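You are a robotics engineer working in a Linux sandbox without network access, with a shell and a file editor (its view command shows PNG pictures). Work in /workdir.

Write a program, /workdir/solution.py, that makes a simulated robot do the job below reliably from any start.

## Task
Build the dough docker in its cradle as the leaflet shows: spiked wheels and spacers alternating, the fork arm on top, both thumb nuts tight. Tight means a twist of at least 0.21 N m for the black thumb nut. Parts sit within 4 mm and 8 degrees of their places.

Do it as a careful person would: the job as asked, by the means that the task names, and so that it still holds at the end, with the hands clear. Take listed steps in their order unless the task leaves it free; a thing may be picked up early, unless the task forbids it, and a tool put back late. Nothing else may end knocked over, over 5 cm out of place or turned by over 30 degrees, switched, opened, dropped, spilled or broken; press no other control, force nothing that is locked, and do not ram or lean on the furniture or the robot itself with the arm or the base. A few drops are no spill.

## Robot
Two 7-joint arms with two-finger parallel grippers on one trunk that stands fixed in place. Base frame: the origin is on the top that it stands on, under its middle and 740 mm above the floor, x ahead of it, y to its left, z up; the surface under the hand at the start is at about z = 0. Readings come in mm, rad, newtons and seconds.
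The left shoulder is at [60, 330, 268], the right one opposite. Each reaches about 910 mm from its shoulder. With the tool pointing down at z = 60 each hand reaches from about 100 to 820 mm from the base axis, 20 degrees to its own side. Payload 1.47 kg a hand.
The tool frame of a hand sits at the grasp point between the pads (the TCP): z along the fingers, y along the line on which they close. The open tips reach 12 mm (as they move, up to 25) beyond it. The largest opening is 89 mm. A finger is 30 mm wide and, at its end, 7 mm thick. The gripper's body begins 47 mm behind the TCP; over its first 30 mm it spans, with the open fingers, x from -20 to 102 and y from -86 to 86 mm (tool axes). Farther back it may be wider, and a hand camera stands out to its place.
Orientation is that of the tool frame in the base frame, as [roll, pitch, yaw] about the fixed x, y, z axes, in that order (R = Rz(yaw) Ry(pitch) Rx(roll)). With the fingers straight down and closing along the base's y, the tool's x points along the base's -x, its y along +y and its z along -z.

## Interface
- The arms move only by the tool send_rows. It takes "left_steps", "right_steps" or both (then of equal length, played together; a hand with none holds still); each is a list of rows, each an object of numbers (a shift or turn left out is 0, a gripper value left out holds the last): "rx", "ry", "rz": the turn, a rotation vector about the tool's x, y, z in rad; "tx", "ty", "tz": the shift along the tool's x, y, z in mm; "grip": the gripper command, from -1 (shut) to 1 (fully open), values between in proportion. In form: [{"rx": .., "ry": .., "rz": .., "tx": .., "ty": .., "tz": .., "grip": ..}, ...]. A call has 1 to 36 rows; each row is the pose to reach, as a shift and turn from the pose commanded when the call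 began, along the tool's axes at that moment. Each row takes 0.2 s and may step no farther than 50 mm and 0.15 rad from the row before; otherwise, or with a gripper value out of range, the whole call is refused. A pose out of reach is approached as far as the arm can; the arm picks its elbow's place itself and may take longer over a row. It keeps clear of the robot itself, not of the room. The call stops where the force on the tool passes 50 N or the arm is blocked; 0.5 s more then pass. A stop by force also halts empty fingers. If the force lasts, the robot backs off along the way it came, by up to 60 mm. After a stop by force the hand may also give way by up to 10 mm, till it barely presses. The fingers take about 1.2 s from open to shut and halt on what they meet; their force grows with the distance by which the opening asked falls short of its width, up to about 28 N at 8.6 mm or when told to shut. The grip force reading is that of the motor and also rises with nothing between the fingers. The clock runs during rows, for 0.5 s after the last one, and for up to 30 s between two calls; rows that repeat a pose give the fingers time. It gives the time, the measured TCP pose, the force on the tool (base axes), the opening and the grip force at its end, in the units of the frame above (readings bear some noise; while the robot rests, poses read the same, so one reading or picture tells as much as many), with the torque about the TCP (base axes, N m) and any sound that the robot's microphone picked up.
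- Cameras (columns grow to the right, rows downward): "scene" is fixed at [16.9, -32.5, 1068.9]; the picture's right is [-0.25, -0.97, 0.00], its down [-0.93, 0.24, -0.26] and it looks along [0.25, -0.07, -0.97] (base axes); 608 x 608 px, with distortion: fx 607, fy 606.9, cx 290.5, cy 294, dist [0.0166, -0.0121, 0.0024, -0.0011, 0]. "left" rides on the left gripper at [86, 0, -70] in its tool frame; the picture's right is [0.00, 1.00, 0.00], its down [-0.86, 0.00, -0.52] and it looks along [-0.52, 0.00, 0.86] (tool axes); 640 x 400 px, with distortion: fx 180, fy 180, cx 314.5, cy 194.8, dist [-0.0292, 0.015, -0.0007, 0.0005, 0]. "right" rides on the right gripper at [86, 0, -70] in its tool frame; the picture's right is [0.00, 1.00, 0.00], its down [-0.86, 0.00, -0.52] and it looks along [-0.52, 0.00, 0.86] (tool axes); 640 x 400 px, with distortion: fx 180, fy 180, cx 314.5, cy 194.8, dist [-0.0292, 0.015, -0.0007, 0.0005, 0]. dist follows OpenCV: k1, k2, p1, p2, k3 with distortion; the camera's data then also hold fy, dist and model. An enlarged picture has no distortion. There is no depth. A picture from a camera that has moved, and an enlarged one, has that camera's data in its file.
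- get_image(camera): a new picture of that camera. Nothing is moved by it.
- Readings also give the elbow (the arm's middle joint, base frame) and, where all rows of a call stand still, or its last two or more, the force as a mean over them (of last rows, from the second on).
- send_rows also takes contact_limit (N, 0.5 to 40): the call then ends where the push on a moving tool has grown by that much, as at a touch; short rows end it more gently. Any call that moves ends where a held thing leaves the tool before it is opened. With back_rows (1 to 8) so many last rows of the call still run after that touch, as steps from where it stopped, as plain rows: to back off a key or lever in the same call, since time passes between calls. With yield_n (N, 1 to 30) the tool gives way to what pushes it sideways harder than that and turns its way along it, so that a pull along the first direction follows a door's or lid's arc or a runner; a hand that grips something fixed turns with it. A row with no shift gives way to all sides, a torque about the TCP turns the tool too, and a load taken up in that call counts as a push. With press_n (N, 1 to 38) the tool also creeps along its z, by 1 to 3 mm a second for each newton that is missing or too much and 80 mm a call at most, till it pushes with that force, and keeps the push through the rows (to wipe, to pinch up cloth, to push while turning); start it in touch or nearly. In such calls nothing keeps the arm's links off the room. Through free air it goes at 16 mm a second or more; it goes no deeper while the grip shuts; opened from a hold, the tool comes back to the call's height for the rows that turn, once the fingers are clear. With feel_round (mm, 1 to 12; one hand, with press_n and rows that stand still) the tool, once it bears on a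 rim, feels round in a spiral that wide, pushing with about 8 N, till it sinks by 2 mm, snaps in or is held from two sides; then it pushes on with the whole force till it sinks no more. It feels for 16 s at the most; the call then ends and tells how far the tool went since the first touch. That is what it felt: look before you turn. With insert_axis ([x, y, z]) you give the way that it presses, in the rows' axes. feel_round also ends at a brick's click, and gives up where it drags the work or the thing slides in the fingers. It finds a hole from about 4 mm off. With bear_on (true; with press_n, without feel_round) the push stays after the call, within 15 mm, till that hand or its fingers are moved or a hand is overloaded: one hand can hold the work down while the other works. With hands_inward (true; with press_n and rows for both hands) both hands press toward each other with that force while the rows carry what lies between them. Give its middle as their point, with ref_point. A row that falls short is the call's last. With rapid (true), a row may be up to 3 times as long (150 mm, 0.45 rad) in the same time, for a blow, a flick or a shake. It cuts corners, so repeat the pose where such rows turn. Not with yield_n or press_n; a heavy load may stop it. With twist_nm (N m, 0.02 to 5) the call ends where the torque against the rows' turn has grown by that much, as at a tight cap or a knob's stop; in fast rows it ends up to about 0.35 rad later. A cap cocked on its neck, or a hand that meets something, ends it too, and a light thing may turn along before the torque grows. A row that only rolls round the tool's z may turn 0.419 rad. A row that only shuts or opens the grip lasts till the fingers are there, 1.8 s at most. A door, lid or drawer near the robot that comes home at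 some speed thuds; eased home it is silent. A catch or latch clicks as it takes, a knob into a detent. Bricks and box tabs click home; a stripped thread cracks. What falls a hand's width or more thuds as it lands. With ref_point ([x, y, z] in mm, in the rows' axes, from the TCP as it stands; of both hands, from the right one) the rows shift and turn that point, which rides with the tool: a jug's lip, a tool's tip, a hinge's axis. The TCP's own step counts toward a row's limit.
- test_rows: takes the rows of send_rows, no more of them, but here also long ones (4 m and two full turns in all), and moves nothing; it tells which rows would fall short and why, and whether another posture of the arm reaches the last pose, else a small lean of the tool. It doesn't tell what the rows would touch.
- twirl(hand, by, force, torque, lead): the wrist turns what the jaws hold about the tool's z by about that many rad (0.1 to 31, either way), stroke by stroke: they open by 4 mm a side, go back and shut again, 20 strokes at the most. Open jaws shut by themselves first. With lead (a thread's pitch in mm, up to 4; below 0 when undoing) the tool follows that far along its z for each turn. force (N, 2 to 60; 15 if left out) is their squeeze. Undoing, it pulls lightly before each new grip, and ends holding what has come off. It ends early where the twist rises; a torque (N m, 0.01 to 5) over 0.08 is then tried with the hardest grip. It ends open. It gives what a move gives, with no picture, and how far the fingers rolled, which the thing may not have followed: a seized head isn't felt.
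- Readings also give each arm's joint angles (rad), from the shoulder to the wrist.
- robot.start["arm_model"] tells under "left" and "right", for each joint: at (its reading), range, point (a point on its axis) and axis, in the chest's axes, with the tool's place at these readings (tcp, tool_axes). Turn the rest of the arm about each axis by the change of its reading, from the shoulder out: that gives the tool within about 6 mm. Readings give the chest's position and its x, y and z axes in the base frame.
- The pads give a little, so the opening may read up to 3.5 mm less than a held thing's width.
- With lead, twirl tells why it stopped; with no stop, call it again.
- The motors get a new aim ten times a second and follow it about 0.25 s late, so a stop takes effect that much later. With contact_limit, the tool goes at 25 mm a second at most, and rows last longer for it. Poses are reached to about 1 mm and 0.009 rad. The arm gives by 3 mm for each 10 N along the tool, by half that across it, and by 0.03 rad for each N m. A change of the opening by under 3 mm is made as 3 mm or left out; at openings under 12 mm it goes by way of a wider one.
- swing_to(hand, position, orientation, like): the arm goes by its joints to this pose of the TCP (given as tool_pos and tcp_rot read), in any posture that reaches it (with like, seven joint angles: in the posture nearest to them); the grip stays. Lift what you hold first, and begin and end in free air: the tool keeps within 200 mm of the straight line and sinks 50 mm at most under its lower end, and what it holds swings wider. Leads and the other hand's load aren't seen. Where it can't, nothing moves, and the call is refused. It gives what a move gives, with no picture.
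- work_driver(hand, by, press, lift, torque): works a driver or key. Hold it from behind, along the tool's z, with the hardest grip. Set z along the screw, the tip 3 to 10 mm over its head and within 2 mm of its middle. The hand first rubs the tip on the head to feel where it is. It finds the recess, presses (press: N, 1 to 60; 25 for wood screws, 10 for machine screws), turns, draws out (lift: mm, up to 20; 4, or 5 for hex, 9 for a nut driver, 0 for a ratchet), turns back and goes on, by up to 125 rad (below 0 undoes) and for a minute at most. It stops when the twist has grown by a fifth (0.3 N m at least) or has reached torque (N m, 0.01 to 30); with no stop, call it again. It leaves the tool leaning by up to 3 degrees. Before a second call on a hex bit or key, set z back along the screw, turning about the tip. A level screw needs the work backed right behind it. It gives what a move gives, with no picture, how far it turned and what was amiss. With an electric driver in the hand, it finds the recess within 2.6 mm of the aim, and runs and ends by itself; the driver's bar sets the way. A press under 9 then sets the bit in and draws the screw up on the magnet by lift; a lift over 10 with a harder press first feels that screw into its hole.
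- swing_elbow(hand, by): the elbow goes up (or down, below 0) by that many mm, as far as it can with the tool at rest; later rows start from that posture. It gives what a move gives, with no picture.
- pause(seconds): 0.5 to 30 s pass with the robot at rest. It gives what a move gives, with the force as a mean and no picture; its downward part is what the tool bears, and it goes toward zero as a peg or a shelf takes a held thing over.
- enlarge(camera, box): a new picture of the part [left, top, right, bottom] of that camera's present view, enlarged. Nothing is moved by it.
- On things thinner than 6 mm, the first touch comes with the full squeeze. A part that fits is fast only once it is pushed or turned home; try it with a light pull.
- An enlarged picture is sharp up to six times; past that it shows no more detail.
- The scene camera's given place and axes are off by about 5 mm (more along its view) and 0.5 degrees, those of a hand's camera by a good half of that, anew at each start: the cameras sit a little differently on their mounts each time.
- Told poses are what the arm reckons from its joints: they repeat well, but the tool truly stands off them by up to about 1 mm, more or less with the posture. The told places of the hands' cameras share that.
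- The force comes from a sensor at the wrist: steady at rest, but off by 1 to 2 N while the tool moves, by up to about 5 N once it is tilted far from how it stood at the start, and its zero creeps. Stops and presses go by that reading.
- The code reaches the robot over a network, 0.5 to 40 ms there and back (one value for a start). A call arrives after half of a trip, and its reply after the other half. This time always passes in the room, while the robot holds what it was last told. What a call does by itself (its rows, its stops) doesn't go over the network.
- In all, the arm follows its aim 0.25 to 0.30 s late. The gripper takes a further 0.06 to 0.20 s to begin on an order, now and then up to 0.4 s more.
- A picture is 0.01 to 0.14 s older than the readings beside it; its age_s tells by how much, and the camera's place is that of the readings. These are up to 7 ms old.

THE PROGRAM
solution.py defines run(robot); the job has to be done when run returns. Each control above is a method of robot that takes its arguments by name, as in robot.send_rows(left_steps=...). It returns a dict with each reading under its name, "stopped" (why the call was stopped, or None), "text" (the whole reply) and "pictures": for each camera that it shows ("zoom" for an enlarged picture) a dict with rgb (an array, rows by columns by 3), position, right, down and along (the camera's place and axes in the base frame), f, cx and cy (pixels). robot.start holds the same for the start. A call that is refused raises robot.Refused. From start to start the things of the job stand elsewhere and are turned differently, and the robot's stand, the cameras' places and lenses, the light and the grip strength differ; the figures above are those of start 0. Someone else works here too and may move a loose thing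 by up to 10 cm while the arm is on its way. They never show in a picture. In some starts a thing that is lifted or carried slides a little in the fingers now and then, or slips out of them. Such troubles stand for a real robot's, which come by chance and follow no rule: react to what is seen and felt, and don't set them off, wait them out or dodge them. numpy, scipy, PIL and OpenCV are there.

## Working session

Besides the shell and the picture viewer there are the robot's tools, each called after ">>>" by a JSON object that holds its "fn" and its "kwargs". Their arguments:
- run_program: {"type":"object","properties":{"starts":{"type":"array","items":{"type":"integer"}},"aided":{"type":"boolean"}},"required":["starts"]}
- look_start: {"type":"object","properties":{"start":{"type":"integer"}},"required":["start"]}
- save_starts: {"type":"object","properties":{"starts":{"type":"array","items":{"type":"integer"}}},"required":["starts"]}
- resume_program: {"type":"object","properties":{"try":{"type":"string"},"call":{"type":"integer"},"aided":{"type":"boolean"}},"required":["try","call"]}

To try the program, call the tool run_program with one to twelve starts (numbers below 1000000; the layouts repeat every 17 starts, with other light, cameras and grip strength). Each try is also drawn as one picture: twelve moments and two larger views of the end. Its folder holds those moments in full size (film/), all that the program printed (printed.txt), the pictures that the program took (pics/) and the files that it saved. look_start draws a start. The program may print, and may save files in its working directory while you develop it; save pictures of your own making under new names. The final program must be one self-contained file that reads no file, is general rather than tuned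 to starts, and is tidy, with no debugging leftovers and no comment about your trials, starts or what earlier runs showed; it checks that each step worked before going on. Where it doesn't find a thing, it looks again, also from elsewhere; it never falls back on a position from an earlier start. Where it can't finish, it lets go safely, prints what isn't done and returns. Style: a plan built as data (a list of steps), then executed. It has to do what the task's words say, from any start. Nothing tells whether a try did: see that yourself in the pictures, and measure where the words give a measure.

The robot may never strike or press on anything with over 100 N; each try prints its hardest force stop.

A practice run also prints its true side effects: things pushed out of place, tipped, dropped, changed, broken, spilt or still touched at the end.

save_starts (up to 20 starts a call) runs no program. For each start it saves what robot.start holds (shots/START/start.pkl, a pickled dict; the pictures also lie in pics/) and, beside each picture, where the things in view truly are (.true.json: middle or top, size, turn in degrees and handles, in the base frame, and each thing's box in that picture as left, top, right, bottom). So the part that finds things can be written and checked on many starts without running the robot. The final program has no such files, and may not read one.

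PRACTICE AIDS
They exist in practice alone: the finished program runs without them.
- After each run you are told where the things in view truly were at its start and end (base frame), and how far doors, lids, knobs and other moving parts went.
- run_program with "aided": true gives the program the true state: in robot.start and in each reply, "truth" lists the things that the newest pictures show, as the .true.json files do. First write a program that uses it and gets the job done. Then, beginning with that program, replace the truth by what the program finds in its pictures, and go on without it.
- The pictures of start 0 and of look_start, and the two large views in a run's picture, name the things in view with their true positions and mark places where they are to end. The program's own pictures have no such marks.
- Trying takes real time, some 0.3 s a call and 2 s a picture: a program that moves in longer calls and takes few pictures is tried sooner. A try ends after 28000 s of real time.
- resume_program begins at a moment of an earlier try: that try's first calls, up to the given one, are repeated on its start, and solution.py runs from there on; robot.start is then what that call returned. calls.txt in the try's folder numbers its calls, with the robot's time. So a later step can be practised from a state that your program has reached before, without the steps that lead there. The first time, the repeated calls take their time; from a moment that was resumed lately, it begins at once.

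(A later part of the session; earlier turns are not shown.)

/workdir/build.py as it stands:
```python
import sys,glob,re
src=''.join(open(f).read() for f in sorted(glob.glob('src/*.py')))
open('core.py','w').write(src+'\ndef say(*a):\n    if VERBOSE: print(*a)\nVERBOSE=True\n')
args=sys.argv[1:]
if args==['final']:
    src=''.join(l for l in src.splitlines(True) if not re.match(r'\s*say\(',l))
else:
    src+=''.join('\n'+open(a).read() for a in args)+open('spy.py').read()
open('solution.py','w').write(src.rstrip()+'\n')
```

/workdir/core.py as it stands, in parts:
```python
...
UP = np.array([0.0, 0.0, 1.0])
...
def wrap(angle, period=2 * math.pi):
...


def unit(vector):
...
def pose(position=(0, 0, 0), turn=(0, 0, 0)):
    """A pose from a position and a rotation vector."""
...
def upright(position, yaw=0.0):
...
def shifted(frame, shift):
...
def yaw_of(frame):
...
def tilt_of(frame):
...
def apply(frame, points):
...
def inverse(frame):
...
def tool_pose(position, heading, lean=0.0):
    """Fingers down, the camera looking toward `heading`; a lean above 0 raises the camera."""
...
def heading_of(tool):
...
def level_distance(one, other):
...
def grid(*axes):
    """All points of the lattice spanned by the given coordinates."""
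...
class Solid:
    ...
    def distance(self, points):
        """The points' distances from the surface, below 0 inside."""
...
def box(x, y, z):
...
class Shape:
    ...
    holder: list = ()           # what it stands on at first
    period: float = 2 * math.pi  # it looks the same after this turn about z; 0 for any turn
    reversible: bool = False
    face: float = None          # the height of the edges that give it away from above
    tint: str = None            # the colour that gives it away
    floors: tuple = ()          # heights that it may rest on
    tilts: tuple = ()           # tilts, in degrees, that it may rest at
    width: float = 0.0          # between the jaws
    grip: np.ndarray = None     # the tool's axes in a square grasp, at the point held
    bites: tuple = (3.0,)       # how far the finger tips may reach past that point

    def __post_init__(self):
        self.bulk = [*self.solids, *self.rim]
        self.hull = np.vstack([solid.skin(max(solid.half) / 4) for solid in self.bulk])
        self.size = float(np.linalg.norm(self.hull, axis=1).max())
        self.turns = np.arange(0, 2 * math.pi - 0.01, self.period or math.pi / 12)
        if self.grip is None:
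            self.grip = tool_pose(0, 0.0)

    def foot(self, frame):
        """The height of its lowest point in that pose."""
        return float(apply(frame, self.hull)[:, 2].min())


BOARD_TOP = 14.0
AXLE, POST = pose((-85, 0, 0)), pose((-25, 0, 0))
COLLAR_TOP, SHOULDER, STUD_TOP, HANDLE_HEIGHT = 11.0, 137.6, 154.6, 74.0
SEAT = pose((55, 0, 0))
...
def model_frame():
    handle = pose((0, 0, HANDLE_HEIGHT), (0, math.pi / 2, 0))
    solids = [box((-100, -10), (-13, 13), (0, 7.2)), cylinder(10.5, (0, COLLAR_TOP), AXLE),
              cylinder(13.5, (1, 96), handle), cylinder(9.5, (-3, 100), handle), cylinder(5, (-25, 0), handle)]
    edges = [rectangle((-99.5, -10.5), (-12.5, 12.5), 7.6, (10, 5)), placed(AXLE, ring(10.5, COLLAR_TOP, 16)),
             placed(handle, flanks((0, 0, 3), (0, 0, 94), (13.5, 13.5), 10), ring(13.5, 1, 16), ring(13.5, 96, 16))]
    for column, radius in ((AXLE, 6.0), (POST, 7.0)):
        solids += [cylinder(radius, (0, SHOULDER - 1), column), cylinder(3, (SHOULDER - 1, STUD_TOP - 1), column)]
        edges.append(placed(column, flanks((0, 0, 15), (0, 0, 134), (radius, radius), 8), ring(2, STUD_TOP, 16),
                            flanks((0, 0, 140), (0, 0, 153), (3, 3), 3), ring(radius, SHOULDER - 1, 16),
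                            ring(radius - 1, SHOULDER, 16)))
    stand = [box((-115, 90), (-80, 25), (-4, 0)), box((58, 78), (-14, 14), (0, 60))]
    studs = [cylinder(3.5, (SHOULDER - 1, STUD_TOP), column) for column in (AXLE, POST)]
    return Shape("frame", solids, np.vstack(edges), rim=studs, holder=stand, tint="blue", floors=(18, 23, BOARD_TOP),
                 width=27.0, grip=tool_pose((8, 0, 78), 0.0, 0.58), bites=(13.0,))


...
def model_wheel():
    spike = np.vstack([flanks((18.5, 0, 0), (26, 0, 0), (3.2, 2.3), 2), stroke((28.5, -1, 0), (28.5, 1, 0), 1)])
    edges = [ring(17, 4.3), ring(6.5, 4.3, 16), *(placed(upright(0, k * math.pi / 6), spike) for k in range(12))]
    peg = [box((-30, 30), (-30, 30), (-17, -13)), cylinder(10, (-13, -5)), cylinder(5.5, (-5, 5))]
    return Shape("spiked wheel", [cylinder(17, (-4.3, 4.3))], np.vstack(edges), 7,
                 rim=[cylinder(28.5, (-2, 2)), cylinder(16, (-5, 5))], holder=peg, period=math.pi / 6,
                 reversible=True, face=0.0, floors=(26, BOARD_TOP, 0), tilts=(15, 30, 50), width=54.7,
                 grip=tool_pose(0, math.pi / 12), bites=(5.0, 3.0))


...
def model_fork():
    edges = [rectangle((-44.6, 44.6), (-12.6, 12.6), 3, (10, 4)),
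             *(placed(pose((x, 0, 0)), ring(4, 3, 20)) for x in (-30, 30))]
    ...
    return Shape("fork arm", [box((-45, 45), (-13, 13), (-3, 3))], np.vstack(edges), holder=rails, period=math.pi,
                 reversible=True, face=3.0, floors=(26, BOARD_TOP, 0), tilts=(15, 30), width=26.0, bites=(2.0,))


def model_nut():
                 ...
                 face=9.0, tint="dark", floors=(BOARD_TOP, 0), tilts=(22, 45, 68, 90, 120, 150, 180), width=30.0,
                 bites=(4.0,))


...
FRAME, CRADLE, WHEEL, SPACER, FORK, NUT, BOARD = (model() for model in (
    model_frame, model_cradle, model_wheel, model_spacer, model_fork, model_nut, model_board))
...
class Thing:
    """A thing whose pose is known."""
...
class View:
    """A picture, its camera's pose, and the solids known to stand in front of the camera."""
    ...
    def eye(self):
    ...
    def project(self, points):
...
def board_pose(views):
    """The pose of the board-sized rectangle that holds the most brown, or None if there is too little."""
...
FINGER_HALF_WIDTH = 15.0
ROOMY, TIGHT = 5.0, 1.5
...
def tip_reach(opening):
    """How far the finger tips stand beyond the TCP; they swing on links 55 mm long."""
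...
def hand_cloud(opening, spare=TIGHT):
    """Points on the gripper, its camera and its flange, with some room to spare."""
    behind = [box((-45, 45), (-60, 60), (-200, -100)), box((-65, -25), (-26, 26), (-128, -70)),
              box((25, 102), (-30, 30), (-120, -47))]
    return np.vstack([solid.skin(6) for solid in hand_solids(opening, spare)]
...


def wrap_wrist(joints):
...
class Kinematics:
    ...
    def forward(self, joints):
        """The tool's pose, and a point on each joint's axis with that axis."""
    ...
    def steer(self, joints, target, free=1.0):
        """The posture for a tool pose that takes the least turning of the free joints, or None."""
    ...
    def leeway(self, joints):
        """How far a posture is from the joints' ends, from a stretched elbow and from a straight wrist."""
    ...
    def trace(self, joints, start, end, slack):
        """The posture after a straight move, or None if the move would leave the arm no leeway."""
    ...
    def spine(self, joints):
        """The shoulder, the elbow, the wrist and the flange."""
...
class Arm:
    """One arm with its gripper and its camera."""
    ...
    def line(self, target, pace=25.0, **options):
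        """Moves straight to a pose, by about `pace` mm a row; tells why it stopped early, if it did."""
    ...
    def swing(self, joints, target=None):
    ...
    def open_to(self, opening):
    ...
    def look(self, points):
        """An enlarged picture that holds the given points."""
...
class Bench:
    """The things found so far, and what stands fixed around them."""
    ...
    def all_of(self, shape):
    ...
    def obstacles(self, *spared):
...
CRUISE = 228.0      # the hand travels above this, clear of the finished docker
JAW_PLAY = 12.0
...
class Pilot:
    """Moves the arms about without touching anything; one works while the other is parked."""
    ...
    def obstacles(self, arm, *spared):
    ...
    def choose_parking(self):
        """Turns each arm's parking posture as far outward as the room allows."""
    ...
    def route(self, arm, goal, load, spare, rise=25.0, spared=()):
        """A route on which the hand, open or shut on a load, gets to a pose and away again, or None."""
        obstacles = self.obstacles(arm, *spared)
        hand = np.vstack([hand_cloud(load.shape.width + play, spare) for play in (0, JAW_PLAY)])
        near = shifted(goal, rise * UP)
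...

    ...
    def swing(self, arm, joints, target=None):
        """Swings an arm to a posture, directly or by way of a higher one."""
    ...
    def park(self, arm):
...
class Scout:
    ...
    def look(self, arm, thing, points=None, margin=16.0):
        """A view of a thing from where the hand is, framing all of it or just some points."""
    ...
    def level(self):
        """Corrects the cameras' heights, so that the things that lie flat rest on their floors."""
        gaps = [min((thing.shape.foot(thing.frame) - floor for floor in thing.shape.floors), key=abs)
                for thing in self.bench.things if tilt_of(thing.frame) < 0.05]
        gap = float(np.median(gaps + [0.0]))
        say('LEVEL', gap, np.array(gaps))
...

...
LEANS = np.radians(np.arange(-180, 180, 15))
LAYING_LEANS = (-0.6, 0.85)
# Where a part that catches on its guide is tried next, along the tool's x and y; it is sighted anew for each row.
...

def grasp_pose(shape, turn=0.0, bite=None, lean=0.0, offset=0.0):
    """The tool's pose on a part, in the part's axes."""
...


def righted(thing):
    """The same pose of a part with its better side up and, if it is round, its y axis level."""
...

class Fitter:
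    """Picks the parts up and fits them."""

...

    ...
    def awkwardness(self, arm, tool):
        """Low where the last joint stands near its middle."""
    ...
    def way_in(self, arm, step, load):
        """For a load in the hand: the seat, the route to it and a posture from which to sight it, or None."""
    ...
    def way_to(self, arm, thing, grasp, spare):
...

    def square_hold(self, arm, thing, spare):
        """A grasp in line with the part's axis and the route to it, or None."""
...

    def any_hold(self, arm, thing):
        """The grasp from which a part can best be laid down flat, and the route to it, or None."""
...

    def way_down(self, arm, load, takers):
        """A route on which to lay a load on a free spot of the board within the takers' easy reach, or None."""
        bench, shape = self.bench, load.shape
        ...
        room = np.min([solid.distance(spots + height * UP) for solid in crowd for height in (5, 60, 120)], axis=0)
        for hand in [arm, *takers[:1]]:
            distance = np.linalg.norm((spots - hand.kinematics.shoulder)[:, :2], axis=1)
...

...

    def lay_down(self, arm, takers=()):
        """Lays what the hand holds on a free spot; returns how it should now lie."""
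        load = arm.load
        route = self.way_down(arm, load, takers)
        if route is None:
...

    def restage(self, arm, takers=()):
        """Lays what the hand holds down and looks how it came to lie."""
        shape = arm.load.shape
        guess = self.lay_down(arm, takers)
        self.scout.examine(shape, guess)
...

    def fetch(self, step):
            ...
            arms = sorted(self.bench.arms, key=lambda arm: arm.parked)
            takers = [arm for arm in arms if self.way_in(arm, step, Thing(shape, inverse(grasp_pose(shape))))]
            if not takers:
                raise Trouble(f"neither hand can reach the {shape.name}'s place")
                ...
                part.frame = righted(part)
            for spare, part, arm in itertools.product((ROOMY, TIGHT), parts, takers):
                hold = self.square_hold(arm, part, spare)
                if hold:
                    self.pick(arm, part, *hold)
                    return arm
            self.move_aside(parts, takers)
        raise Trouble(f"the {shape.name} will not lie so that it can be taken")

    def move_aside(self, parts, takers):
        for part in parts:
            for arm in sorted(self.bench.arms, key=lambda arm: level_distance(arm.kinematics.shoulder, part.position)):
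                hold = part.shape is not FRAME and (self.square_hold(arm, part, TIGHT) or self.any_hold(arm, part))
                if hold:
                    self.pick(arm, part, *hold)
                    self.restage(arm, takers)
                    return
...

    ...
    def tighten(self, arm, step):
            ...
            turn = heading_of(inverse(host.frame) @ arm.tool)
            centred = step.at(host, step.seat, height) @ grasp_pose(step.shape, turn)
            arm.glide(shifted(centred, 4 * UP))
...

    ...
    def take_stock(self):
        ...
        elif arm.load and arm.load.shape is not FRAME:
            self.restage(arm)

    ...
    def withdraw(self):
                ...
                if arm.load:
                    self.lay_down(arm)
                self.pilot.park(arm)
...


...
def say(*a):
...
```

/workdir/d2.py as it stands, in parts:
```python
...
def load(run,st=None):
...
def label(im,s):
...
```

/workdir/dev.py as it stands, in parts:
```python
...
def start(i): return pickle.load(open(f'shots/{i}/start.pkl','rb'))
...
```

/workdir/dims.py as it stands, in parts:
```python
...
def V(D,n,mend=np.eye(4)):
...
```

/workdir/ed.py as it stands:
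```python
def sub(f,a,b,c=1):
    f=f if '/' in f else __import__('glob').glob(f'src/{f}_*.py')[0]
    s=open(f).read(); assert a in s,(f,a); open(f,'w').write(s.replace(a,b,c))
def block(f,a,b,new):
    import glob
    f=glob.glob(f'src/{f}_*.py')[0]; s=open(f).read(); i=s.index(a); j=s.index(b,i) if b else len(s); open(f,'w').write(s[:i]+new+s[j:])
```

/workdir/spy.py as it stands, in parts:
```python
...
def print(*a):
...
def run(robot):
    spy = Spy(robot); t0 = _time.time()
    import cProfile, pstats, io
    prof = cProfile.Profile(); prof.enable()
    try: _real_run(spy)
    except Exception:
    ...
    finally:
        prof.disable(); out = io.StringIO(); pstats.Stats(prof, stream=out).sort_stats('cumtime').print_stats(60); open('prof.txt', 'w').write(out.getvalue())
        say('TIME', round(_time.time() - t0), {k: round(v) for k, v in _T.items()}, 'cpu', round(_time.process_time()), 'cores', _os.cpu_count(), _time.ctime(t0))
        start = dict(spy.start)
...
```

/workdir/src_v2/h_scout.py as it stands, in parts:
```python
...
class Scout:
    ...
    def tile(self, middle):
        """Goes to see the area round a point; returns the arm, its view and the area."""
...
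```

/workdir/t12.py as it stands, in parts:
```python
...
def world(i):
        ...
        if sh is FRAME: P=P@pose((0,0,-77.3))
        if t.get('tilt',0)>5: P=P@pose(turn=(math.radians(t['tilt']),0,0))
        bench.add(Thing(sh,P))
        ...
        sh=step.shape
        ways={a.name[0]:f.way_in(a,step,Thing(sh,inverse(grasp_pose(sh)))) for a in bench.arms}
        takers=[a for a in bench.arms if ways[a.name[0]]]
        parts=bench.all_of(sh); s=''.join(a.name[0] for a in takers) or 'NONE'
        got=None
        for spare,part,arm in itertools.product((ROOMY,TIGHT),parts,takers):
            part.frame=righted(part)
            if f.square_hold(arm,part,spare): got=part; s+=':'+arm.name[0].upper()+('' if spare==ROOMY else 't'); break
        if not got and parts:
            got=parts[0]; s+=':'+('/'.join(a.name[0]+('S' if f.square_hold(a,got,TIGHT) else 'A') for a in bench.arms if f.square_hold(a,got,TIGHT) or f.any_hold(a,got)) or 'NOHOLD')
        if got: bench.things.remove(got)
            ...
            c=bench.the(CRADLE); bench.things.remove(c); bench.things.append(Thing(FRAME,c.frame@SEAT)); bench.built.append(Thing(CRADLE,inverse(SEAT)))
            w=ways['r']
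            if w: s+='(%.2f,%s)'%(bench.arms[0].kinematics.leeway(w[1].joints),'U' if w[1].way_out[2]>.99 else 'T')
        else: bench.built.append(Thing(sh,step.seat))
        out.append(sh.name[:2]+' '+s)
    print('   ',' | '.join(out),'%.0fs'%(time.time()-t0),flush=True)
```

```bash
cd /workdir && cat > t14.py <<'E'
from t12 import *
for i in map(int,sys.argv[1:]):
    bench,pilot,f=world(i)
    for p in bench.all_of(SPACER):
        r=level_distance(p.position,(60,-330))
        if r<215:
            p.frame=righted(p); out=[]; t0=time.time()
            for arm in bench.arms:
                h=f.square_hold(arm,p,TIGHT); k='S'
                if not h: h=f.any_hold(arm,p); k='A'
                if h:
                    g,rt=h; rad=math.atan2(*(p.position-arm.kinematics.shoulder)[1::-1]); L=inverse(g)
                    out.append('%s%s lean %.0f head %.0f lee %.2f at %s'%(arm.name[0],k,math.degrees(math.asin(rt.goal[2,0])),math.degrees(wrap(heading_of(rt.goal)-rad)),arm.kinematics.leeway(arm.kinematics.trace(rt.joints,rt.top,rt.goal,0)),L[:3,3].round()))
                    break
            print(i,p.position,round(r),round(math.degrees(tilt_of(p.frame))),out,'%.0fs'%(time.time()-t0),flush=True)
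E
(python3 t14.py 0 1 2 3 4 5 6 7 8 > o1.txt & python3 t14.py 9 10 11 12 13 14 15 16 > o2.txt; wait); cat o1.txt o2.txt
```

```text
0 [ 138. -402.   12.] 106 52 [] 10s
0 [ 115. -524.    5.] 202 0 ['rA lean -15 head -179 lee 0.23 at [12.  0. 22.]'] 12s
1 [ 180. -331.    5.] 120 0 [] 21s
1 [ 201. -474.   19.] 202 0 ['rA lean -15 head 175 lee 0.24 at [12. -0. 22.]'] 18s
2 [ 222. -339.   19.] 162 0 ['rA lean -15 head 178 lee 0.11 at [12. -0. 22.]'] 17s
3 [ 221. -454.   19.] 203 0 ['rA lean -15 head -174 lee 0.25 at [12.  0. 22.]'] 18s
4 [ 196. -406.   19.] 156 0 [] 39s
5 [ 147. -434.   19.] 136 0 [] 34s
6 [ 164. -495.   19.] 195 0 ['rA lean -15 head 175 lee 0.22 at [12.  0. 22.]'] 17s
6 [ 192. -424.   19.] 162 0 ['rA lean -15 head 178 lee 0.11 at [12.  0. 22.]'] 15s
8 [ 157. -402.   19.] 121 0 [] 23s
9 [ 156. -285.   19.] 106 0 [] 21s
9 [ 195. -336.   19.] 135 0 ['lA lean 15 head 146 lee 0.76 at [-12.  -0.  22.]'] 34s
10 [ 257. -384.   19.] 204 0 ['rA lean -15 head -173 lee 0.25 at [12. -0. 22.]'] 19s
10 [ 182. -339.   12.] 122 90 ['rA lean -30 head 177 lee 0.19 at [12. -0. 17.]'] 5s
11 [ 170. -274.   19.] 123 0 ['lA lean 0 head -86 lee 0.98 at [-12.  -0.  22.]'] 22s
11 [ 188. -387.   19.] 140 0 [] 35s
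12 [ 193. -481.   19.] 201 0 ['rA lean -15 head 176 lee 0.24 at [12.  0. 22.]'] 18s
12 [ 173. -379.   19.] 123 0 [] 25s
12 [ 214. -427.   19.] 182 0 ['rA lean -15 head 179 lee 0.14 at [12.  0. 22.]'] 17s
13 [ 150. -478.   19.] 173 0 ['rA lean -15 head -176 lee 0.15 at [12.  0. 22.]'] 18s
13 [ 193. -420.   19.] 161 0 ['rA lean -15 head 174 lee 0.11 at [12. -0. 22.]'] 15s
14 [ 186. -319.   19.] 126 0 ['lA lean 15 head 169 lee 0.63 at [-12.  -0.  22.]'] 27s
14 [ 174. -261.   19.] 133 0 ['lS lean 0 head -173 lee 0.96 at [ 0.  0. 22.]'] 21s
15 [ 230. -432.   19.] 198 0 ['rA lean -15 head -178 lee 0.23 at [12.  0. 22.]'] 18s
16 [ 230. -452.   19.] 209 0 ['rA lean 0 head -179 lee 0.12 at [-12.   0.  22.]'] 12s
```

```bash
cd /workdir && cat > t15.py <<'E'
from t12 import *
bench,pilot,f=world(9); arm=bench.arms[0]; K=arm.kinematics
def postures(self,target,flip):
        reach = target[:3, 3] - 247 * target[:3, 2] - self.shoulder
        plain = np.array([math.atan2(reach[1], reach[0]) * np.sign(self.axes[0, 2]), -.5, 0, 2.5, math.pi*flip, 1.0-2*flip, 0])
        tool, _, axes = self.forward(plain)
        plain[6] = yaw_of(inverse(tool) @ target) * np.sign(axes[6] @ tool[:3, 2])
        plain = self.steer(plain, target, free=np.arange(7) != 2)
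        if plain is None: return
        yield wrap_wrist(plain)
        wrist = self.forward(plain)[1][5] - self.shoulder
        axis = unit(np.array([math.hypot(*wrist[:2]), 0, wrist[2]]))
        for swivel in (.25,.5,.8):
            upper_arm = Rotation.from_rotvec(swivel * axis) * Rotation.from_rotvec((0, plain[1], 0))
            angles = upper_arm.as_euler("ZYZ")
            if abs(angles[2]) > math.pi / 2:
                angles = wrap(angles * (1, -1, 1) + (math.pi, 0, math.pi))
            joints = self.steer(np.r_[plain[0] + angles[0], angles[1:], plain[3:]], target, free=(0.2,) * 3 + (1,) * 4)
            if joints is not None: yield wrap_wrist(joints)
for r in (106,135,170):
  for lean in (0,-.26,-.52):
    for z in (0,200):
      T=tool_pose((60+r,-330,0),math.pi,lean); T=shifted(T,(19-(T@pose((12,0,22)))[2,3])*UP); T=shifted(T,(60+r-(T@pose((12,0,22)))[0,3],0,0)); T=T@pose((0,0,-z))
      for flip in (0,1):
        js=list(postures(K,T,flip))
        if js:
            j=max(js,key=K.leeway); print(r,lean,z,flip,j,'%.2f'%K.leeway(j),(K.spine(j)[1:]-(60,-330,0)).round().tolist())
E
python3 t15.py
```

```text
106 0 0 1 [ 0.68 -0.41 -0.42  3.06  2.79 -0.49 -2.53] 0.10 [[-44.0, -63.0, 555.0], [156.0, 43.0, 288.0], [94.0, -0.0, 241.0]]
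106 0 200 0 [ 0.71 -1.65 -0.25  2.85 -0.26  1.93  0.63] 0.31 [[-216.0, -202.0, 297.0], [33.0, -45.0, 488.0], [94.0, 0.0, 441.0]]
106 0 200 1 [ 0.96 -0.97 -0.33  2.7   2.87 -1.4  -2.33] 0.19 [[-109.0, -185.0, 474.0], [146.0, 55.0, 488.0], [94.0, -0.0, 441.0]]
106 -0.26 0 0 [ 0.41 -1.14 -0.86  3.25 -0.78  1.3   0.46] -0.09 [[-215.0, -138.0, 421.0], [98.0, -34.0, 299.0], [151.0, 0.0, 237.0]]
106 -0.26 0 1 [-1.53  0.21  1.66  2.83  2.85 -0.62 -2.73] 0.20 [[54.0, -54.0, 556.0], [231.0, 31.0, 264.0], [151.0, -0.0, 237.0]]
106 -0.26 200 0 [ 0.82 -1.16 -0.54  2.68 -0.35  1.78  0.6 ] 0.48 [[-152.0, -201.0, 426.0], [154.0, -43.0, 491.0], [203.0, -0.0, 430.0]]
106 -0.26 200 1 [ 1.34 -0.71 -0.87  2.47  2.78 -1.42 -2.38] 0.24 [[1.0, -170.0, 513.0], [268.0, 53.0, 461.0], [203.0, -0.0, 430.0]]
106 -0.52 0 0 [ 0.95 -0.83 -1.22  3.   -0.74  1.29  0.6 ] 0.16 [[-79.0, -194.0, 479.0], [175.0, -43.0, 289.0], [206.0, -0.0, 218.0]]
106 -0.52 0 1 [-1.09  0.73  1.29  2.67  2.47 -0.96 -2.23] 0.49 [[140.0, -159.0, 477.0], [270.0, 60.0, 235.0], [206.0, 0.0, 218.0]]
106 -0.52 200 0 [ 1.16 -0.84 -0.95  2.45 -0.38  1.76  0.59] 0.71 [[-40.0, -198.0, 486.0], [274.0, -42.0, 463.0], [305.0, -0.0, 391.0]]
106 -0.52 200 1 [-1.22  0.43  1.47  2.18  2.88 -1.44 -2.69] 0.17 [[93.0, -102.0, 532.0], [388.0, 33.0, 398.0], [305.0, 0.0, 391.0]]
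135 0 0 1 [ 0.87 -0.33 -0.63  2.97  2.71 -0.48 -2.49] 0.19 [[-12.0, -62.0, 559.0], [184.0, 46.0, 288.0], [123.0, -0.0, 241.0]]
135 0 200 0 [ 0.71 -1.53 -0.32  2.83 -0.33  1.83  0.61] 0.33 [[-210.0, -202.0, 330.0], [61.0, -43.0, 488.0], [123.0, -0.0, 441.0]]
135 0 200 1 [ 1.03 -0.9  -0.44  2.64  2.79 -1.36 -2.32] 0.26 [[-83.0, -182.0, 488.0], [175.0, 55.0, 488.0], [123.0, -0.0, 441.0]]
135 -0.26 0 0 [ 0.64 -0.97 -1.    3.14 -0.84  1.19  0.56] 0.02 [[-155.0, -171.0, 456.0], [130.0, -40.0, 298.0], [180.0, -0.0, 237.0]]
135 -0.26 0 1 [-1.33  0.44  1.54  2.76  2.56 -0.72 -2.36] 0.39 [[81.0, -110.0, 533.0], [245.0, 53.0, 268.0], [180.0, 0.0, 237.0]]
135 -0.26 200 0 [ 0.88 -1.07 -0.62  2.62 -0.39  1.72  0.59] 0.54 [[-127.0, -201.0, 447.0], [183.0, -42.0, 491.0], [232.0, -0.0, 430.0]]
135 -0.26 200 1 [ 1.45 -0.66 -1.    2.38  2.75 -1.41 -2.41] 0.25 [[24.0, -161.0, 517.0], [299.0, 51.0, 461.0], [232.0, -0.0, 430.0]]
135 -0.52 0 0 [ 1.11 -0.78 -1.32  2.9  -0.73  1.27  0.61] 0.26 [[-42.0, -200.0, 485.0], [204.0, -44.0, 289.0], [235.0, -0.0, 218.0]]
135 -0.52 0 1 [-1.03  0.77  1.25  2.57  2.46 -1.02 -2.25] 0.59 [[154.0, -161.0, 466.0], [300.0, 59.0, 234.0], [235.0, 0.0, 218.0]]
135 -0.52 200 0 [ 1.27 -0.79 -1.05  2.37 -0.4   1.75  0.58] 0.79 [[-12.0, -195.0, 493.0], [302.0, -42.0, 463.0], [334.0, -0.0, 391.0]]
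135 -0.52 200 1 [-1.04  0.47  1.31  2.07  2.86 -1.47 -2.68] 0.18 [[117.0, -101.0, 522.0], [417.0, 34.0, 398.0], [334.0, 0.0, 391.0]]
170 0 0 0 [ 0.33 -1.1  -0.87  3.29 -0.93  1.01  0.46] -0.13 [[-219.0, -117.0, 432.0], [90.0, -34.0, 288.0], [158.0, -0.0, 241.0]]
170 0 0 1 [ 1.11 -0.24 -0.92  2.85  2.72 -0.47 -2.56] 0.31 [[21.0, -52.0, 560.0], [222.0, 42.0, 288.0], [158.0, -0.0, 241.0]]
170 0 200 0 [ 0.73 -1.39 -0.4   2.79 -0.4   1.71  0.59] 0.37 [[-195.0, -201.0, 369.0], [95.0, -42.0, 488.0], [158.0, -0.0, 441.0]]
170 0 200 1 [ 1.13 -0.81 -0.57  2.56  2.72 -1.33 -2.33] 0.33 [[-53.0, -177.0, 502.0], [210.0, 55.0, 488.0], [158.0, -0.0, 441.0]]
170 -0.26 0 0 [ 0.87 -0.86 -1.14  3.02 -0.86  1.12  0.62] 0.14 [[-98.0, -189.0, 476.0], [168.0, -44.0, 298.0], [215.0, -0.0, 237.0]]
170 -0.26 0 1 [-1.21  0.59  1.45  2.67  2.42 -0.83 -2.23] 0.49 [[108.0, -140.0, 508.0], [273.0, 60.0, 270.0], [215.0, -0.0, 237.0]]
170 -0.26 200 0 [ 0.97 -0.97 -0.72  2.54 -0.43  1.67  0.59] 0.62 [[-95.0, -200.0, 467.0], [218.0, -42.0, 491.0], [267.0, -0.0, 430.0]]
170 -0.26 200 1 [ 1.59 -0.6  -1.17  2.26  2.72 -1.41 -2.46] 0.25 [[51.0, -149.0, 521.0], [336.0, 48.0, 460.0], [267.0, -0.0, 430.0]]
170 -0.52 0 0 [ 1.29 -0.75 -1.44  2.79 -0.71  1.25  0.61] 0.37 [[-4.0, -201.0, 488.0], [239.0, -44.0, 289.0], [270.0, -0.0, 218.0]]
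170 -0.52 0 1 [-0.96  0.82  1.19  2.44  2.45 -1.08 -2.29] 0.58 [[170.0, -159.0, 454.0], [337.0, 57.0, 233.0], [270.0, 0.0, 218.0]]
170 -0.52 200 0 [ 1.42 -0.74 -1.18  2.25 -0.42  1.74  0.57] 0.90 [[20.0, -189.0, 498.0], [337.0, -41.0, 464.0], [369.0, -0.0, 391.0]]
170 -0.52 200 1 [-0.85  0.52  1.13  1.92  2.84 -1.51 -2.7 ] 0.14 [[145.0, -94.0, 510.0], [452.0, 32.0, 398.0], [369.0, 0.0, 391.0]]
```

```bash
cd /workdir && cat > p20.py <<'E'
def run(robot):
    readings = dict(robot.start)
    R,L=arms=[Arm(robot, readings, name) for name in ("right", "left")]
    bench = Bench(robot.start, arms); pilot = Pilot(bench)
    bench.board = board_pose([View(p) for p in robot.start['pictures'].values()]); pilot.choose_parking()
    pilot.park(L)
    def go(arm,T):
        j=max(arm.kinematics.postures(T),key=lambda j:min(arm.kinematics.leeway(j),.3)); say(j); arm.swing(j,T)
    C=np.array([330,-120,380.])
    go(R,tool_pose(C,math.pi)); R.open_to(25)
    T=np.eye(4); T[:3,:3]=np.array([[0,0,1],[-1,0,0],[0,-1,0]]).T; T[:3,3]=C+(0,190,-86+40)
    go(L,T)
    for h in (math.pi,math.pi/2,-math.pi/2,2.4):
        go(R,tool_pose(C,h))
        L.look(C+grid([-130,130],[0],[-40,210])); L.look(C+grid([-40,40],[0],[-35,30]))
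    go(R,tool_pose(C,math.pi))
    L.line(shifted(L.aim,(0,0,-55))); L.look(C+grid([-40,40],[0],[-35,30]))
    R.open_to(80); go(R,tool_pose(C,2.3)); L.look(C+grid([-70,70],[0],[-35,30]))
E
python3 build.py p20.py
```

```text
(no output)
```

>>> {"fn": "run_program", "kwargs": {"starts": [9]}}

```text
start 9: the program ran to its end; ended at 32 s after 22 calls; force stops 0; side effects: none; picture: runs/021_start9/film.png
truly, at the start (base frame, mm): docker cradle middle [286.0, -9.0, 56.0], turned 2.0 degrees; docker frame middle [420.0, -365.0, 95.0], turned -90.0 degrees; spiked wheel middle [405.0, 120.0, 31.0], turned -90.0 degrees; spacer middle [423.0, -138.0, 19.0], turned 60.0 degrees; spiked wheel middle [405.0, 208.0, 31.0], turned -90.0 degrees; spacer middle [275.0, -348.0, 19.0], turned 163.0 degrees; spiked wheel middle [405.0, 296.0, 31.0], turned -90.0 degrees; spacer middle [293.0, -402.0, 19.0], turned -4.0 degrees; spiked wheel middle [315.0, 120.0, 31.0], turned -90.0 degrees; spacer middle [156.0, -285.0, 19.0], turned 139.0 degrees; spiked wheel middle [315.0, 208.0, 31.0], turned -90.0 degrees; spacer middle [195.0, -336.0, 19.0], turned -113.0 degrees; spiked wheel middle [315.0, 296.0, 31.0], turned -90.0 degrees; spacer middle [257.0, -473.0, 19.0], turned 4.0 degrees; spiked wheel middle [225.0, 120.0, 31.0], turned -90.0 degrees; fork arm middle [361.0, -360.0, 29.0], turned -90.0 degrees
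truly, at the end (base frame, mm): docker cradle middle [286.0, -9.0, 56.0], turned 2.0 degrees; docker frame middle [420.0, -365.0, 95.0], turned -90.0 degrees; spiked wheel middle [405.0, 120.0, 31.0], turned -90.0 degrees; spacer middle [423.0, -138.0, 19.0], turned 60.0 degrees; spiked wheel middle [405.0, 208.0, 31.0], turned -90.0 degrees; spacer middle [275.0, -348.0, 19.0], turned 163.0 degrees; spiked wheel middle [405.0, 296.0, 31.0], turned -90.0 degrees; spacer middle [293.0, -402.0, 19.0], turned -4.0 degrees; spiked wheel middle [315.0, 120.0, 31.0], turned -90.0 degrees; spacer middle [156.0, -285.0, 19.0], turned 139.0 degrees; spiked wheel middle [315.0, 208.0, 31.0], turned -90.0 degrees; spacer middle [195.0, -336.0, 19.0], turned -113.0 degrees; spiked wheel middle [315.0, 296.0, 31.0], turned -90.0 degrees; spacer middle [257.0, -473.0, 19.0], turned 4.0 degrees; spiked wheel middle [225.0, 120.0, 31.0], turned -90.0 degrees; fork arm middle [361.0, -360.0, 29.0], turned -90.0 degrees
solution.py:1673: UserWarning: Gimbal lock detected. Setting third angle to zero since it is not possible to uniquely determine all angles.
  go(L,T)
```

```bash
cd /workdir && cat > t16.py <<'E'
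from dims import *
D=load(21,9); ns=sorted(D['pics']); print(ns); ims=[]
for n in (ns[0],ns[1],ns[2],ns[4],ns[8],ns[9]):
    v=V(D,n); s=D['pics'][n]['state']; T=pose(s['right_tool_pos'],Rotation.from_euler('xyz',s['right_tcp_rot']).as_rotvec())
    im=(255*(v.rgb/255.)**.55).astype(np.uint8)
    if n in (ns[0],ns[8]):
        y=0 if n==ns[0] else 13
        for x in range(-120,121,20 if n==ns[0] else 5):
            for z in range(-207,40,20) if n==ns[0] else range(-30,36,5):
                u=v.project(apply(T,(x,y*np.sign((v.eye-T[:3,3])@T[:3,1]),z))); cv2.circle(im,tuple(np.round(u).astype(int).tolist()),1,(255,255,0) if x==0 or z in(-47,25) else (255,0,0),-1)
    ims.append(label(im,n))
tile(ims,'v/a.png',2)
E
python3 t16.py
```

```text
[6, 7, 9, 10, 12, 13, 15, 16, 19, 22]
```

View /workdir/v/a.png

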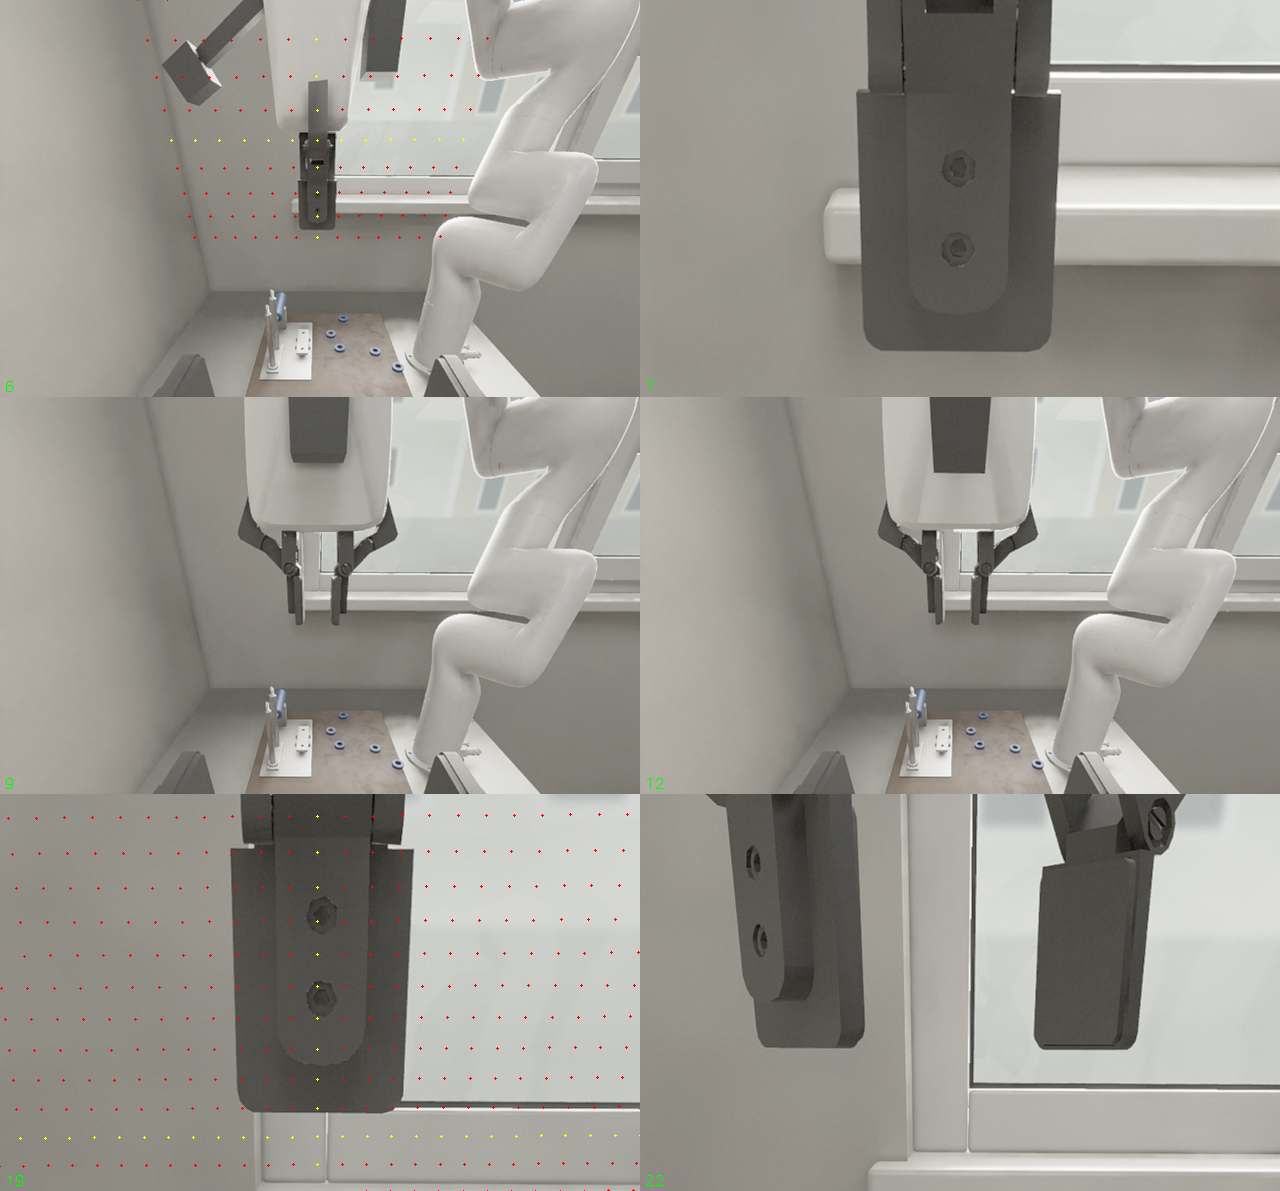

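```bash
cd /workdir && cat > e5.py <<'E'
from ed import *
sub('f','''              box((25, 102), (-30, 30), (-120, -47))]''','''              box((25, 80), (-15, 15), (-140, -85)), box((62, 103), (-28, 28), (-110, -61))]''')
sub('c','''    grip: np.ndarray = None     # the tool's axes in a square grasp, at the point held
    bites: tuple = (3.0,)       # how far the finger tips may reach past that point
''','''    grip: np.ndarray = None     # the tool's axes in an upright grasp, at the point held
    styles: tuple = ((3.0, 0.0),)   # grasps to fit it with: how far the tips reach past that point, and the lean
''')
sub('c','grip=tool_pose((8, 0, 78), 0.0, 0.58), bites=(13.0,))','grip=tool_pose((8, 0, 78), 0.0), styles=((13.0, 0.58), (13.0, 0.3), (13.0, 0.8)))')
sub('c','bites=(5.0, 3.0))','styles=((5.0, 0.0), (3.0, 0.0)))')
sub('c','width=26.0, bites=(2.0,))','width=26.0,\n                 styles=((2.0, 0.0),))')
sub('c','bites=(4.0,))','styles=((4.0, 0.0),))')
sub('c','''        return float(apply(frame, self.hull)[:, 2].min())
''','''        return float(apply(frame, self.hull)[:, 2].min())

    def gap(self, frame):
        """How far it hovers, in that pose, above the nearest of its floors."""
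        return min((self.foot(frame) - floor for floor in self.floors), key=abs)
''')
sub('h','''        gaps = [min((thing.shape.foot(thing.frame) - floor for floor in thing.shape.floors), key=abs)
                for thing in self.bench.things if tilt_of(thing.frame) < 0.05]
''','''        gaps = [thing.shape.gap(upright(thing.position)) for thing in self.bench.things if tilt_of(thing.frame) < 0.05]
''')
sub('i','LAYING_LEANS = (-0.6, 0.85)','LAYING_LEANS = (-0.7, 0.85)')
block('i','def grasp_pose','class Fitter','''def grasp_pose(shape, turn, bite, lean, offset=0.0):
    """The tool's pose on a part, in the part's axes."""
    reach = tip_reach(shape.width) - bite
    return upright(0, turn) @ shape.grip @ pose(turn=(0, lean, 0)) @ pose((-offset, 0, -reach))


def righted(thing):
    """The same pose of a part with its better side up: square on its floor if it lies flat, and else,
    if the part is round, with its y axis level."""
    shape, frame = thing.shape, thing.frame
    if shape.reversible and frame[2, 2] < 0:
        frame = frame @ pose(turn=(math.pi, 0, 0))
    flat = upright(thing.position, yaw_of(frame))
    if tilt_of(frame) < 0.04 and abs(shape.gap(flat)) < 2:
        return shifted(flat, -shape.gap(flat) * UP)
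    return frame if shape.period else frame @ upright(0, math.atan2(frame[2, 1], frame[2, 0]))


''')
block('i','    def square_hold','    def way_down','''    def square_hold(self, arm, style, thing, spare):
        """A grasp from which the part can be fitted and the route to it, or None."""
        grasps = [grasp_pose(thing.shape, turn, *style) for turn in thing.shape.turns]
        for grasp in sorted(grasps, key=lambda grasp: self.awkwardness(arm, thing.frame @ grasp)):
            route = (thing.frame @ grasp)[2, 2] < STEEPEST and self.way_to(arm, thing, grasp, spare)
            if route:
                return grasp, route
        return None

    def any_hold(self, arm, thing):
        """The grasp from which a part can best be laid down flat, and the route to it, or None."""
        shape, options = thing.shape, []
        near = [solid for solid in self.bench.obstacles(thing) if solid.distance(thing.position) < 70]
        tips = np.vstack([hand_cloud(shape.width + play, TIGHT) for play in (0, JAW_PLAY)])
        tips = tips[tips[:, 2] > tip_reach(shape.width) - 14]
        offsets, bites = grid((0, 6, -6, 10, -10, 12.5, -12.5), np.arange(8, 1.4, -0.5)).T
        depths = np.minimum(bites, FINGER_HALF_WIDTH - np.abs(offsets))
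        points = tips + np.column_stack([-offsets, 0 * bites, bites])[:, None]
        for turn, lean in itertools.product(shape.turns, LEANS):
            tool = thing.frame @ grasp_pose(shape, turn, 0.0, lean)
            if tool[2, 2] < STEEPEST and abs(tool[2, 1]) < 0.5:
                free = np.all([solid.distance(apply(tool, points)).min(1) > 0.35 for solid in near], axis=0)
                best = np.argmax(depths * free)
                left_over = abs(lean - np.clip(lean, *LAYING_LEANS))
                cost = (10 * left_over + abs(lean) + 3 * abs(tool[2, 1]) + 3 / depths[best]
                        + 0.2 * self.awkwardness(arm, tool))
                if np.any(free):
                    options.append((cost, grasp_pose(shape, turn, bites[best], lean, offsets[best])))
        for _, grasp in sorted(options, key=lambda option: option[0]):
            route = self.way_to(arm, thing, grasp, TIGHT)
            if route:
                return grasp, route
        return None

''')
sub('i','LAYING_LEANS = ',"STEEPEST = -0.55        # the tool's z points at least this much downward in a grasp\nLAYING_LEANS = ")
sub('i','''            takers = [arm for arm in arms if self.way_in(arm, step, Thing(shape, inverse(grasp_pose(shape))))]
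''','''            takers = [(arm, style) for style in shape.styles for arm in arms
                      if self.way_in(arm, step, Thing(shape, inverse(grasp_pose(shape, 0.0, *style))))]
''')
sub('i','''            for spare, part, arm in itertools.product((ROOMY, TIGHT), parts, takers):
                hold = self.square_hold(arm, part, spare)
''','''            for spare, part, (arm, style) in itertools.product((ROOMY, TIGHT), parts, takers):
                hold = self.square_hold(arm, style, part, spare)
''')
sub('i','self.move_aside(parts, takers)','self.move_aside(parts, takers[0][0])')
sub('i','def move_aside(self, parts, takers):','def move_aside(self, parts, taker):')
sub('i','hold = part.shape is not FRAME and (self.square_hold(arm, part, TIGHT) or self.any_hold(arm, part))','hold = part.shape is not FRAME and self.any_hold(arm, part)')
sub('i','self.restage(arm, takers)','self.restage(arm, taker)')
sub('i','def restage(self, arm, takers=()):','def restage(self, arm, taker):')
sub('i','guess = self.lay_down(arm, takers)','guess = self.lay_down(arm, taker)')
sub('i','def lay_down(self, arm, takers=()):','def lay_down(self, arm, taker):')
sub('i','self.way_down(arm, load, takers)','self.way_down(arm, load, taker)')
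sub('i','def way_down(self, arm, load, takers):','def way_down(self, arm, load, taker):')
sub('i',"within the takers' easy reach","within the taker's easy reach")
sub('i','for hand in [arm, *takers[:1]]:','for hand in (arm, taker):')
sub('i','self.restage(arm)','self.restage(arm, arm)')
sub('i','self.lay_down(arm)','self.lay_down(arm, arm)')
sub('i','grasp_pose(step.shape, turn)','grasp_pose(step.shape, turn, *step.shape.styles[0])')
sub('g','''        obstacles = self.obstacles(arm, *spared)
        hand =''','''        obstacles = [solid for solid in self.obstacles(arm, *spared)
                     if solid.frame[2, 3] > CRUISE or solid.distance(goal[:3, 3]) < 300 or solid.half.max() > 150]
        hand =''')
sub('t12.py'.join(['./','']),"""        ways={a.name[0]:f.way_in(a,step,Thing(sh,inverse(grasp_pose(sh)))) for a in bench.arms}
        takers=[a for a in bench.arms if ways[a.name[0]]]
        parts=bench.all_of(sh); s=''.join(a.name[0] for a in takers) or 'NONE'""","""        takers=[(a,st) for st in sh.styles for a in bench.arms if f.way_in(a,step,Thing(sh,inverse(grasp_pose(sh,0,*st))))]
        parts=bench.all_of(sh); s=''.join(sorted({a.name[0] for a,_ in takers})) or 'NONE'""")
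sub('./t12.py',"""for spare,part,arm in itertools.product((ROOMY,TIGHT),parts,takers):""","for spare,part,(arm,st) in itertools.product((ROOMY,TIGHT),parts,takers):")
sub('./t12.py',"f.square_hold(arm,part,spare): got=part; s+=':'+arm.name[0].upper()+('' if spare==ROOMY else 't')","f.square_hold(arm,st,part,spare): got=part; s+=':'+arm.name[0].upper()+('' if spare==ROOMY else 't')+(str(st) if st!=sh.styles[0] else '')")
sub('./t12.py',"""s+=':'+('/'.join(a.name[0]+('S' if f.square_hold(a,got,TIGHT) else 'A') for a in bench.arms if f.square_hold(a,got,TIGHT) or f.any_hold(a,got)) or 'NOHOLD')""","""a,h=next(((a,h) for a in bench.arms for h in [f.any_hold(a,got)] if h),(None,None)); s+=':'+(a.name[0]+'A%.0f%s'%(math.degrees(math.asin(h[1].goal[2,0])),inverse(h[0])[:3,3].round(1))+('' if f.way_down(a,Thing(sh,inverse(h[0])),takers[0][0]) else 'NOLAY') if h else 'NOHOLD')""")
sub('./t12.py',"""            w=ways['r']
            if w: s+='(%.2f,%s)'%(bench.arms[0].kinematics.leeway(w[1].joints),'U' if w[1].way_out[2]>.99 else 'T')
""","")
sub('./t12.py',"P=P@pose(turn=(math.radians(t['tilt']),0,0))","P=pose(t['centre'],(0,-math.radians(t['tilt']),0))")
sub('./t12.py',"out.append(sh.name[:2]+' '+s)","out.append(s)")
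E
python3 e5.py && python3 build.py && (python3 t12.py 0 1 2 3 4 5 6 7 8 > o1.txt & python3 t12.py 9 10 11 12 13 14 15 16 > o2.txt; wait); cat o1.txt o2.txt | sed 's/park.*//' | paste - -
```

```text
0 	    lr:R | lr:R | lr:R | lr:R | lr:R | lr:R | lr:R | lr:R | lr:R | lr:R | lr:rA-23[12.5 -0.  19.4] | lr:R | lr:rA-15[10.  -0.  22.4] | lr:R | lr:R | lr | lr 17s
1 	    lr:R | r:R | r:R | r:R | r:R | r:R | r:R | r:R | r:R | r:R | r:rA-30[12.5 -0.  22.9] | r:R | r:rA-15[10.   0.  22.4] | r:R | r:R | r | r 33s
2 	    lr:R | lr:R | lr:R | lr:R | lr:R | lr:L | lr:R | lr:R | lr:R | lr:R | lr:R | lr:L | lr:rA-15[10.  -0.  22.4] | lr:R | lr:R | lr | lr 21s
3 	    lr:R | lr:R | lr:R | lr:R | lr:R | lr:R | lr:R | lr:R | lr:R | lr:R | lr:R | lr:R | lr:rA-15[10.   0.  22.4] | lr:R | lr:R | lr | lr 22s
4 	    r:R | lr:R | lr:R | lr:R | lr:R | lr:R | lr:R | lr:R | lr:R | lr:R | lr:R | lr:R | lr:rA-15[10.   0.  22.4] | lr:R | lr:R | lr | lr 19s
5 	    lr:R | lr:R | lr:R | lr:R | lr:R | lr:R | lr:R | lr:R | lr:R | lr:R | lr:R | lr:R | lr:rA-30[12.5  0.  22.9] | lr:R | lr:R | lr | lr 18s
6 	    lr:R | r:R | r:R | r:R | r:R | r:R | r:R | r:R | r:R | r:R | r:rA-15[10.   0.  22.4] | r:R | r:rA-15[10.   0.  22.4] | r:R | r:R | r | r 44s
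7 	    r:R | lr:R | lr:R | lr:R | lr:R | lr:R | lr:R | lr:R | lr:R | lr:R | lr:R | lr:R | lr:rA-15[10.  -0.  22.4] | lr:R | lr:R | lr | lr 15s
8 	    r:R | lr:R | lr:R | lr:R | lr:R | lr:R | lr:R | lr:R | lr:R | lr:R | lr:R | lr:R | lr:rA-30[12.5 -0.  22.9] | lr:R | lr:R | lr | lr 12s
9 	    lr:R | lr:R | lr:R | lr:R | lr:R | lr:L | lr:R | lr:R | lr:rA-15[10.  -0.  22.4] | lr:R | lr:rA-30[12.5 -0.  22.9] | lr:R | lr:rA-30[12.5  0.  22.9] | lr:R | lr:R | lr | lr 53s
10 	    lr:R | lr:R | lr:R | lr:R | lr:R | lr:L | lr:R | lr:R | lr:R | lr:R | lr:rA-15[10.  -0.  22.4] | lr:R | lr:rA30[-6.   0.  17.9] | lr:R | lr:R | lr | lr 21s
11 	    lr:R | lr:R | lr:R | lr:R | lr:R | lr:L | lr:R | lr:R | lr:rA-30[12.5  0.  22.9] | lr:R | lr:rA-30[12.5 -0.  22.9] | lr:R | lr:rA-15[10.   0.  22.4] | lr:R | lr:R | lr | lr 48s
12 	    lr:R(13.0, 0.3) | lr:R | lr:R | lr:R | lr:R | lr:R | lr:R | lr:R | lr:rA-15[10.   0.  22.4] | lr:R | lr:rA-30[12.5  0.  22.9] | lr:R | lr:rA-15[10.   0.  22.4] | lr:R | lr:R | lr | lr 46s
13 	    lr:R | lr:R | lr:R | lr:R | lr:R | lr:R | lr:R | lr:R | lr:R | lr:R | lr:rA-15[10.   0.  22.4] | lr:R | lr:rA-15[10.  -0.  22.4] | lr:R | lr:R | lr | lr 26s
14 	    lr:R | lr:R | lr:R | lr:R | lr:R | lr:L | lr:R | lr:R | lr:R | lr:R | lr:Lt | lr:R | lr:rA-30[12.5 -0.  22.9] | lr:R | lr:R | lr | lr 22s
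15 	    lr:R | lr:R | lr:R | lr:R | lr:R | lr:L | lr:R | lr:R | lr:R | lr:R | lr:R | lr:R | lr:rA-15[10.   0.  22.4] | lr:R | lr:R | lr | lr 21s
16 	    r:R | lr:R | lr:R | lr:R | lr:R | lr:R | lr:R | lr:R | lr:R | lr:R | lr:R | lr:R | lr:rA-15[10.   0.  22.4] | lr:R | lr:R | lr | lr 19s
```

```bash
cd /workdir && python3 - <<'E'
from ed import *
sub('./spy.py','''    import cProfile, pstats, io
    prof = cProfile.Profile(); prof.enable()
''','')
sub('./spy.py','''        prof.disable(); out = io.StringIO(); pstats.Stats(prof, stream=out).sort_stats('cumtime').print_stats(60); open('prof.txt', 'w').write(out.getvalue())
''','')
sub('./spy.py',"'cores', _os.cpu_count(),","'MB', __import__('resource').getrusage(0).ru_maxrss // 1000,")
E
python3 build.py && python3 -m pyflakes solution.py 2>/dev/null | head
```

```text
(no output)
```

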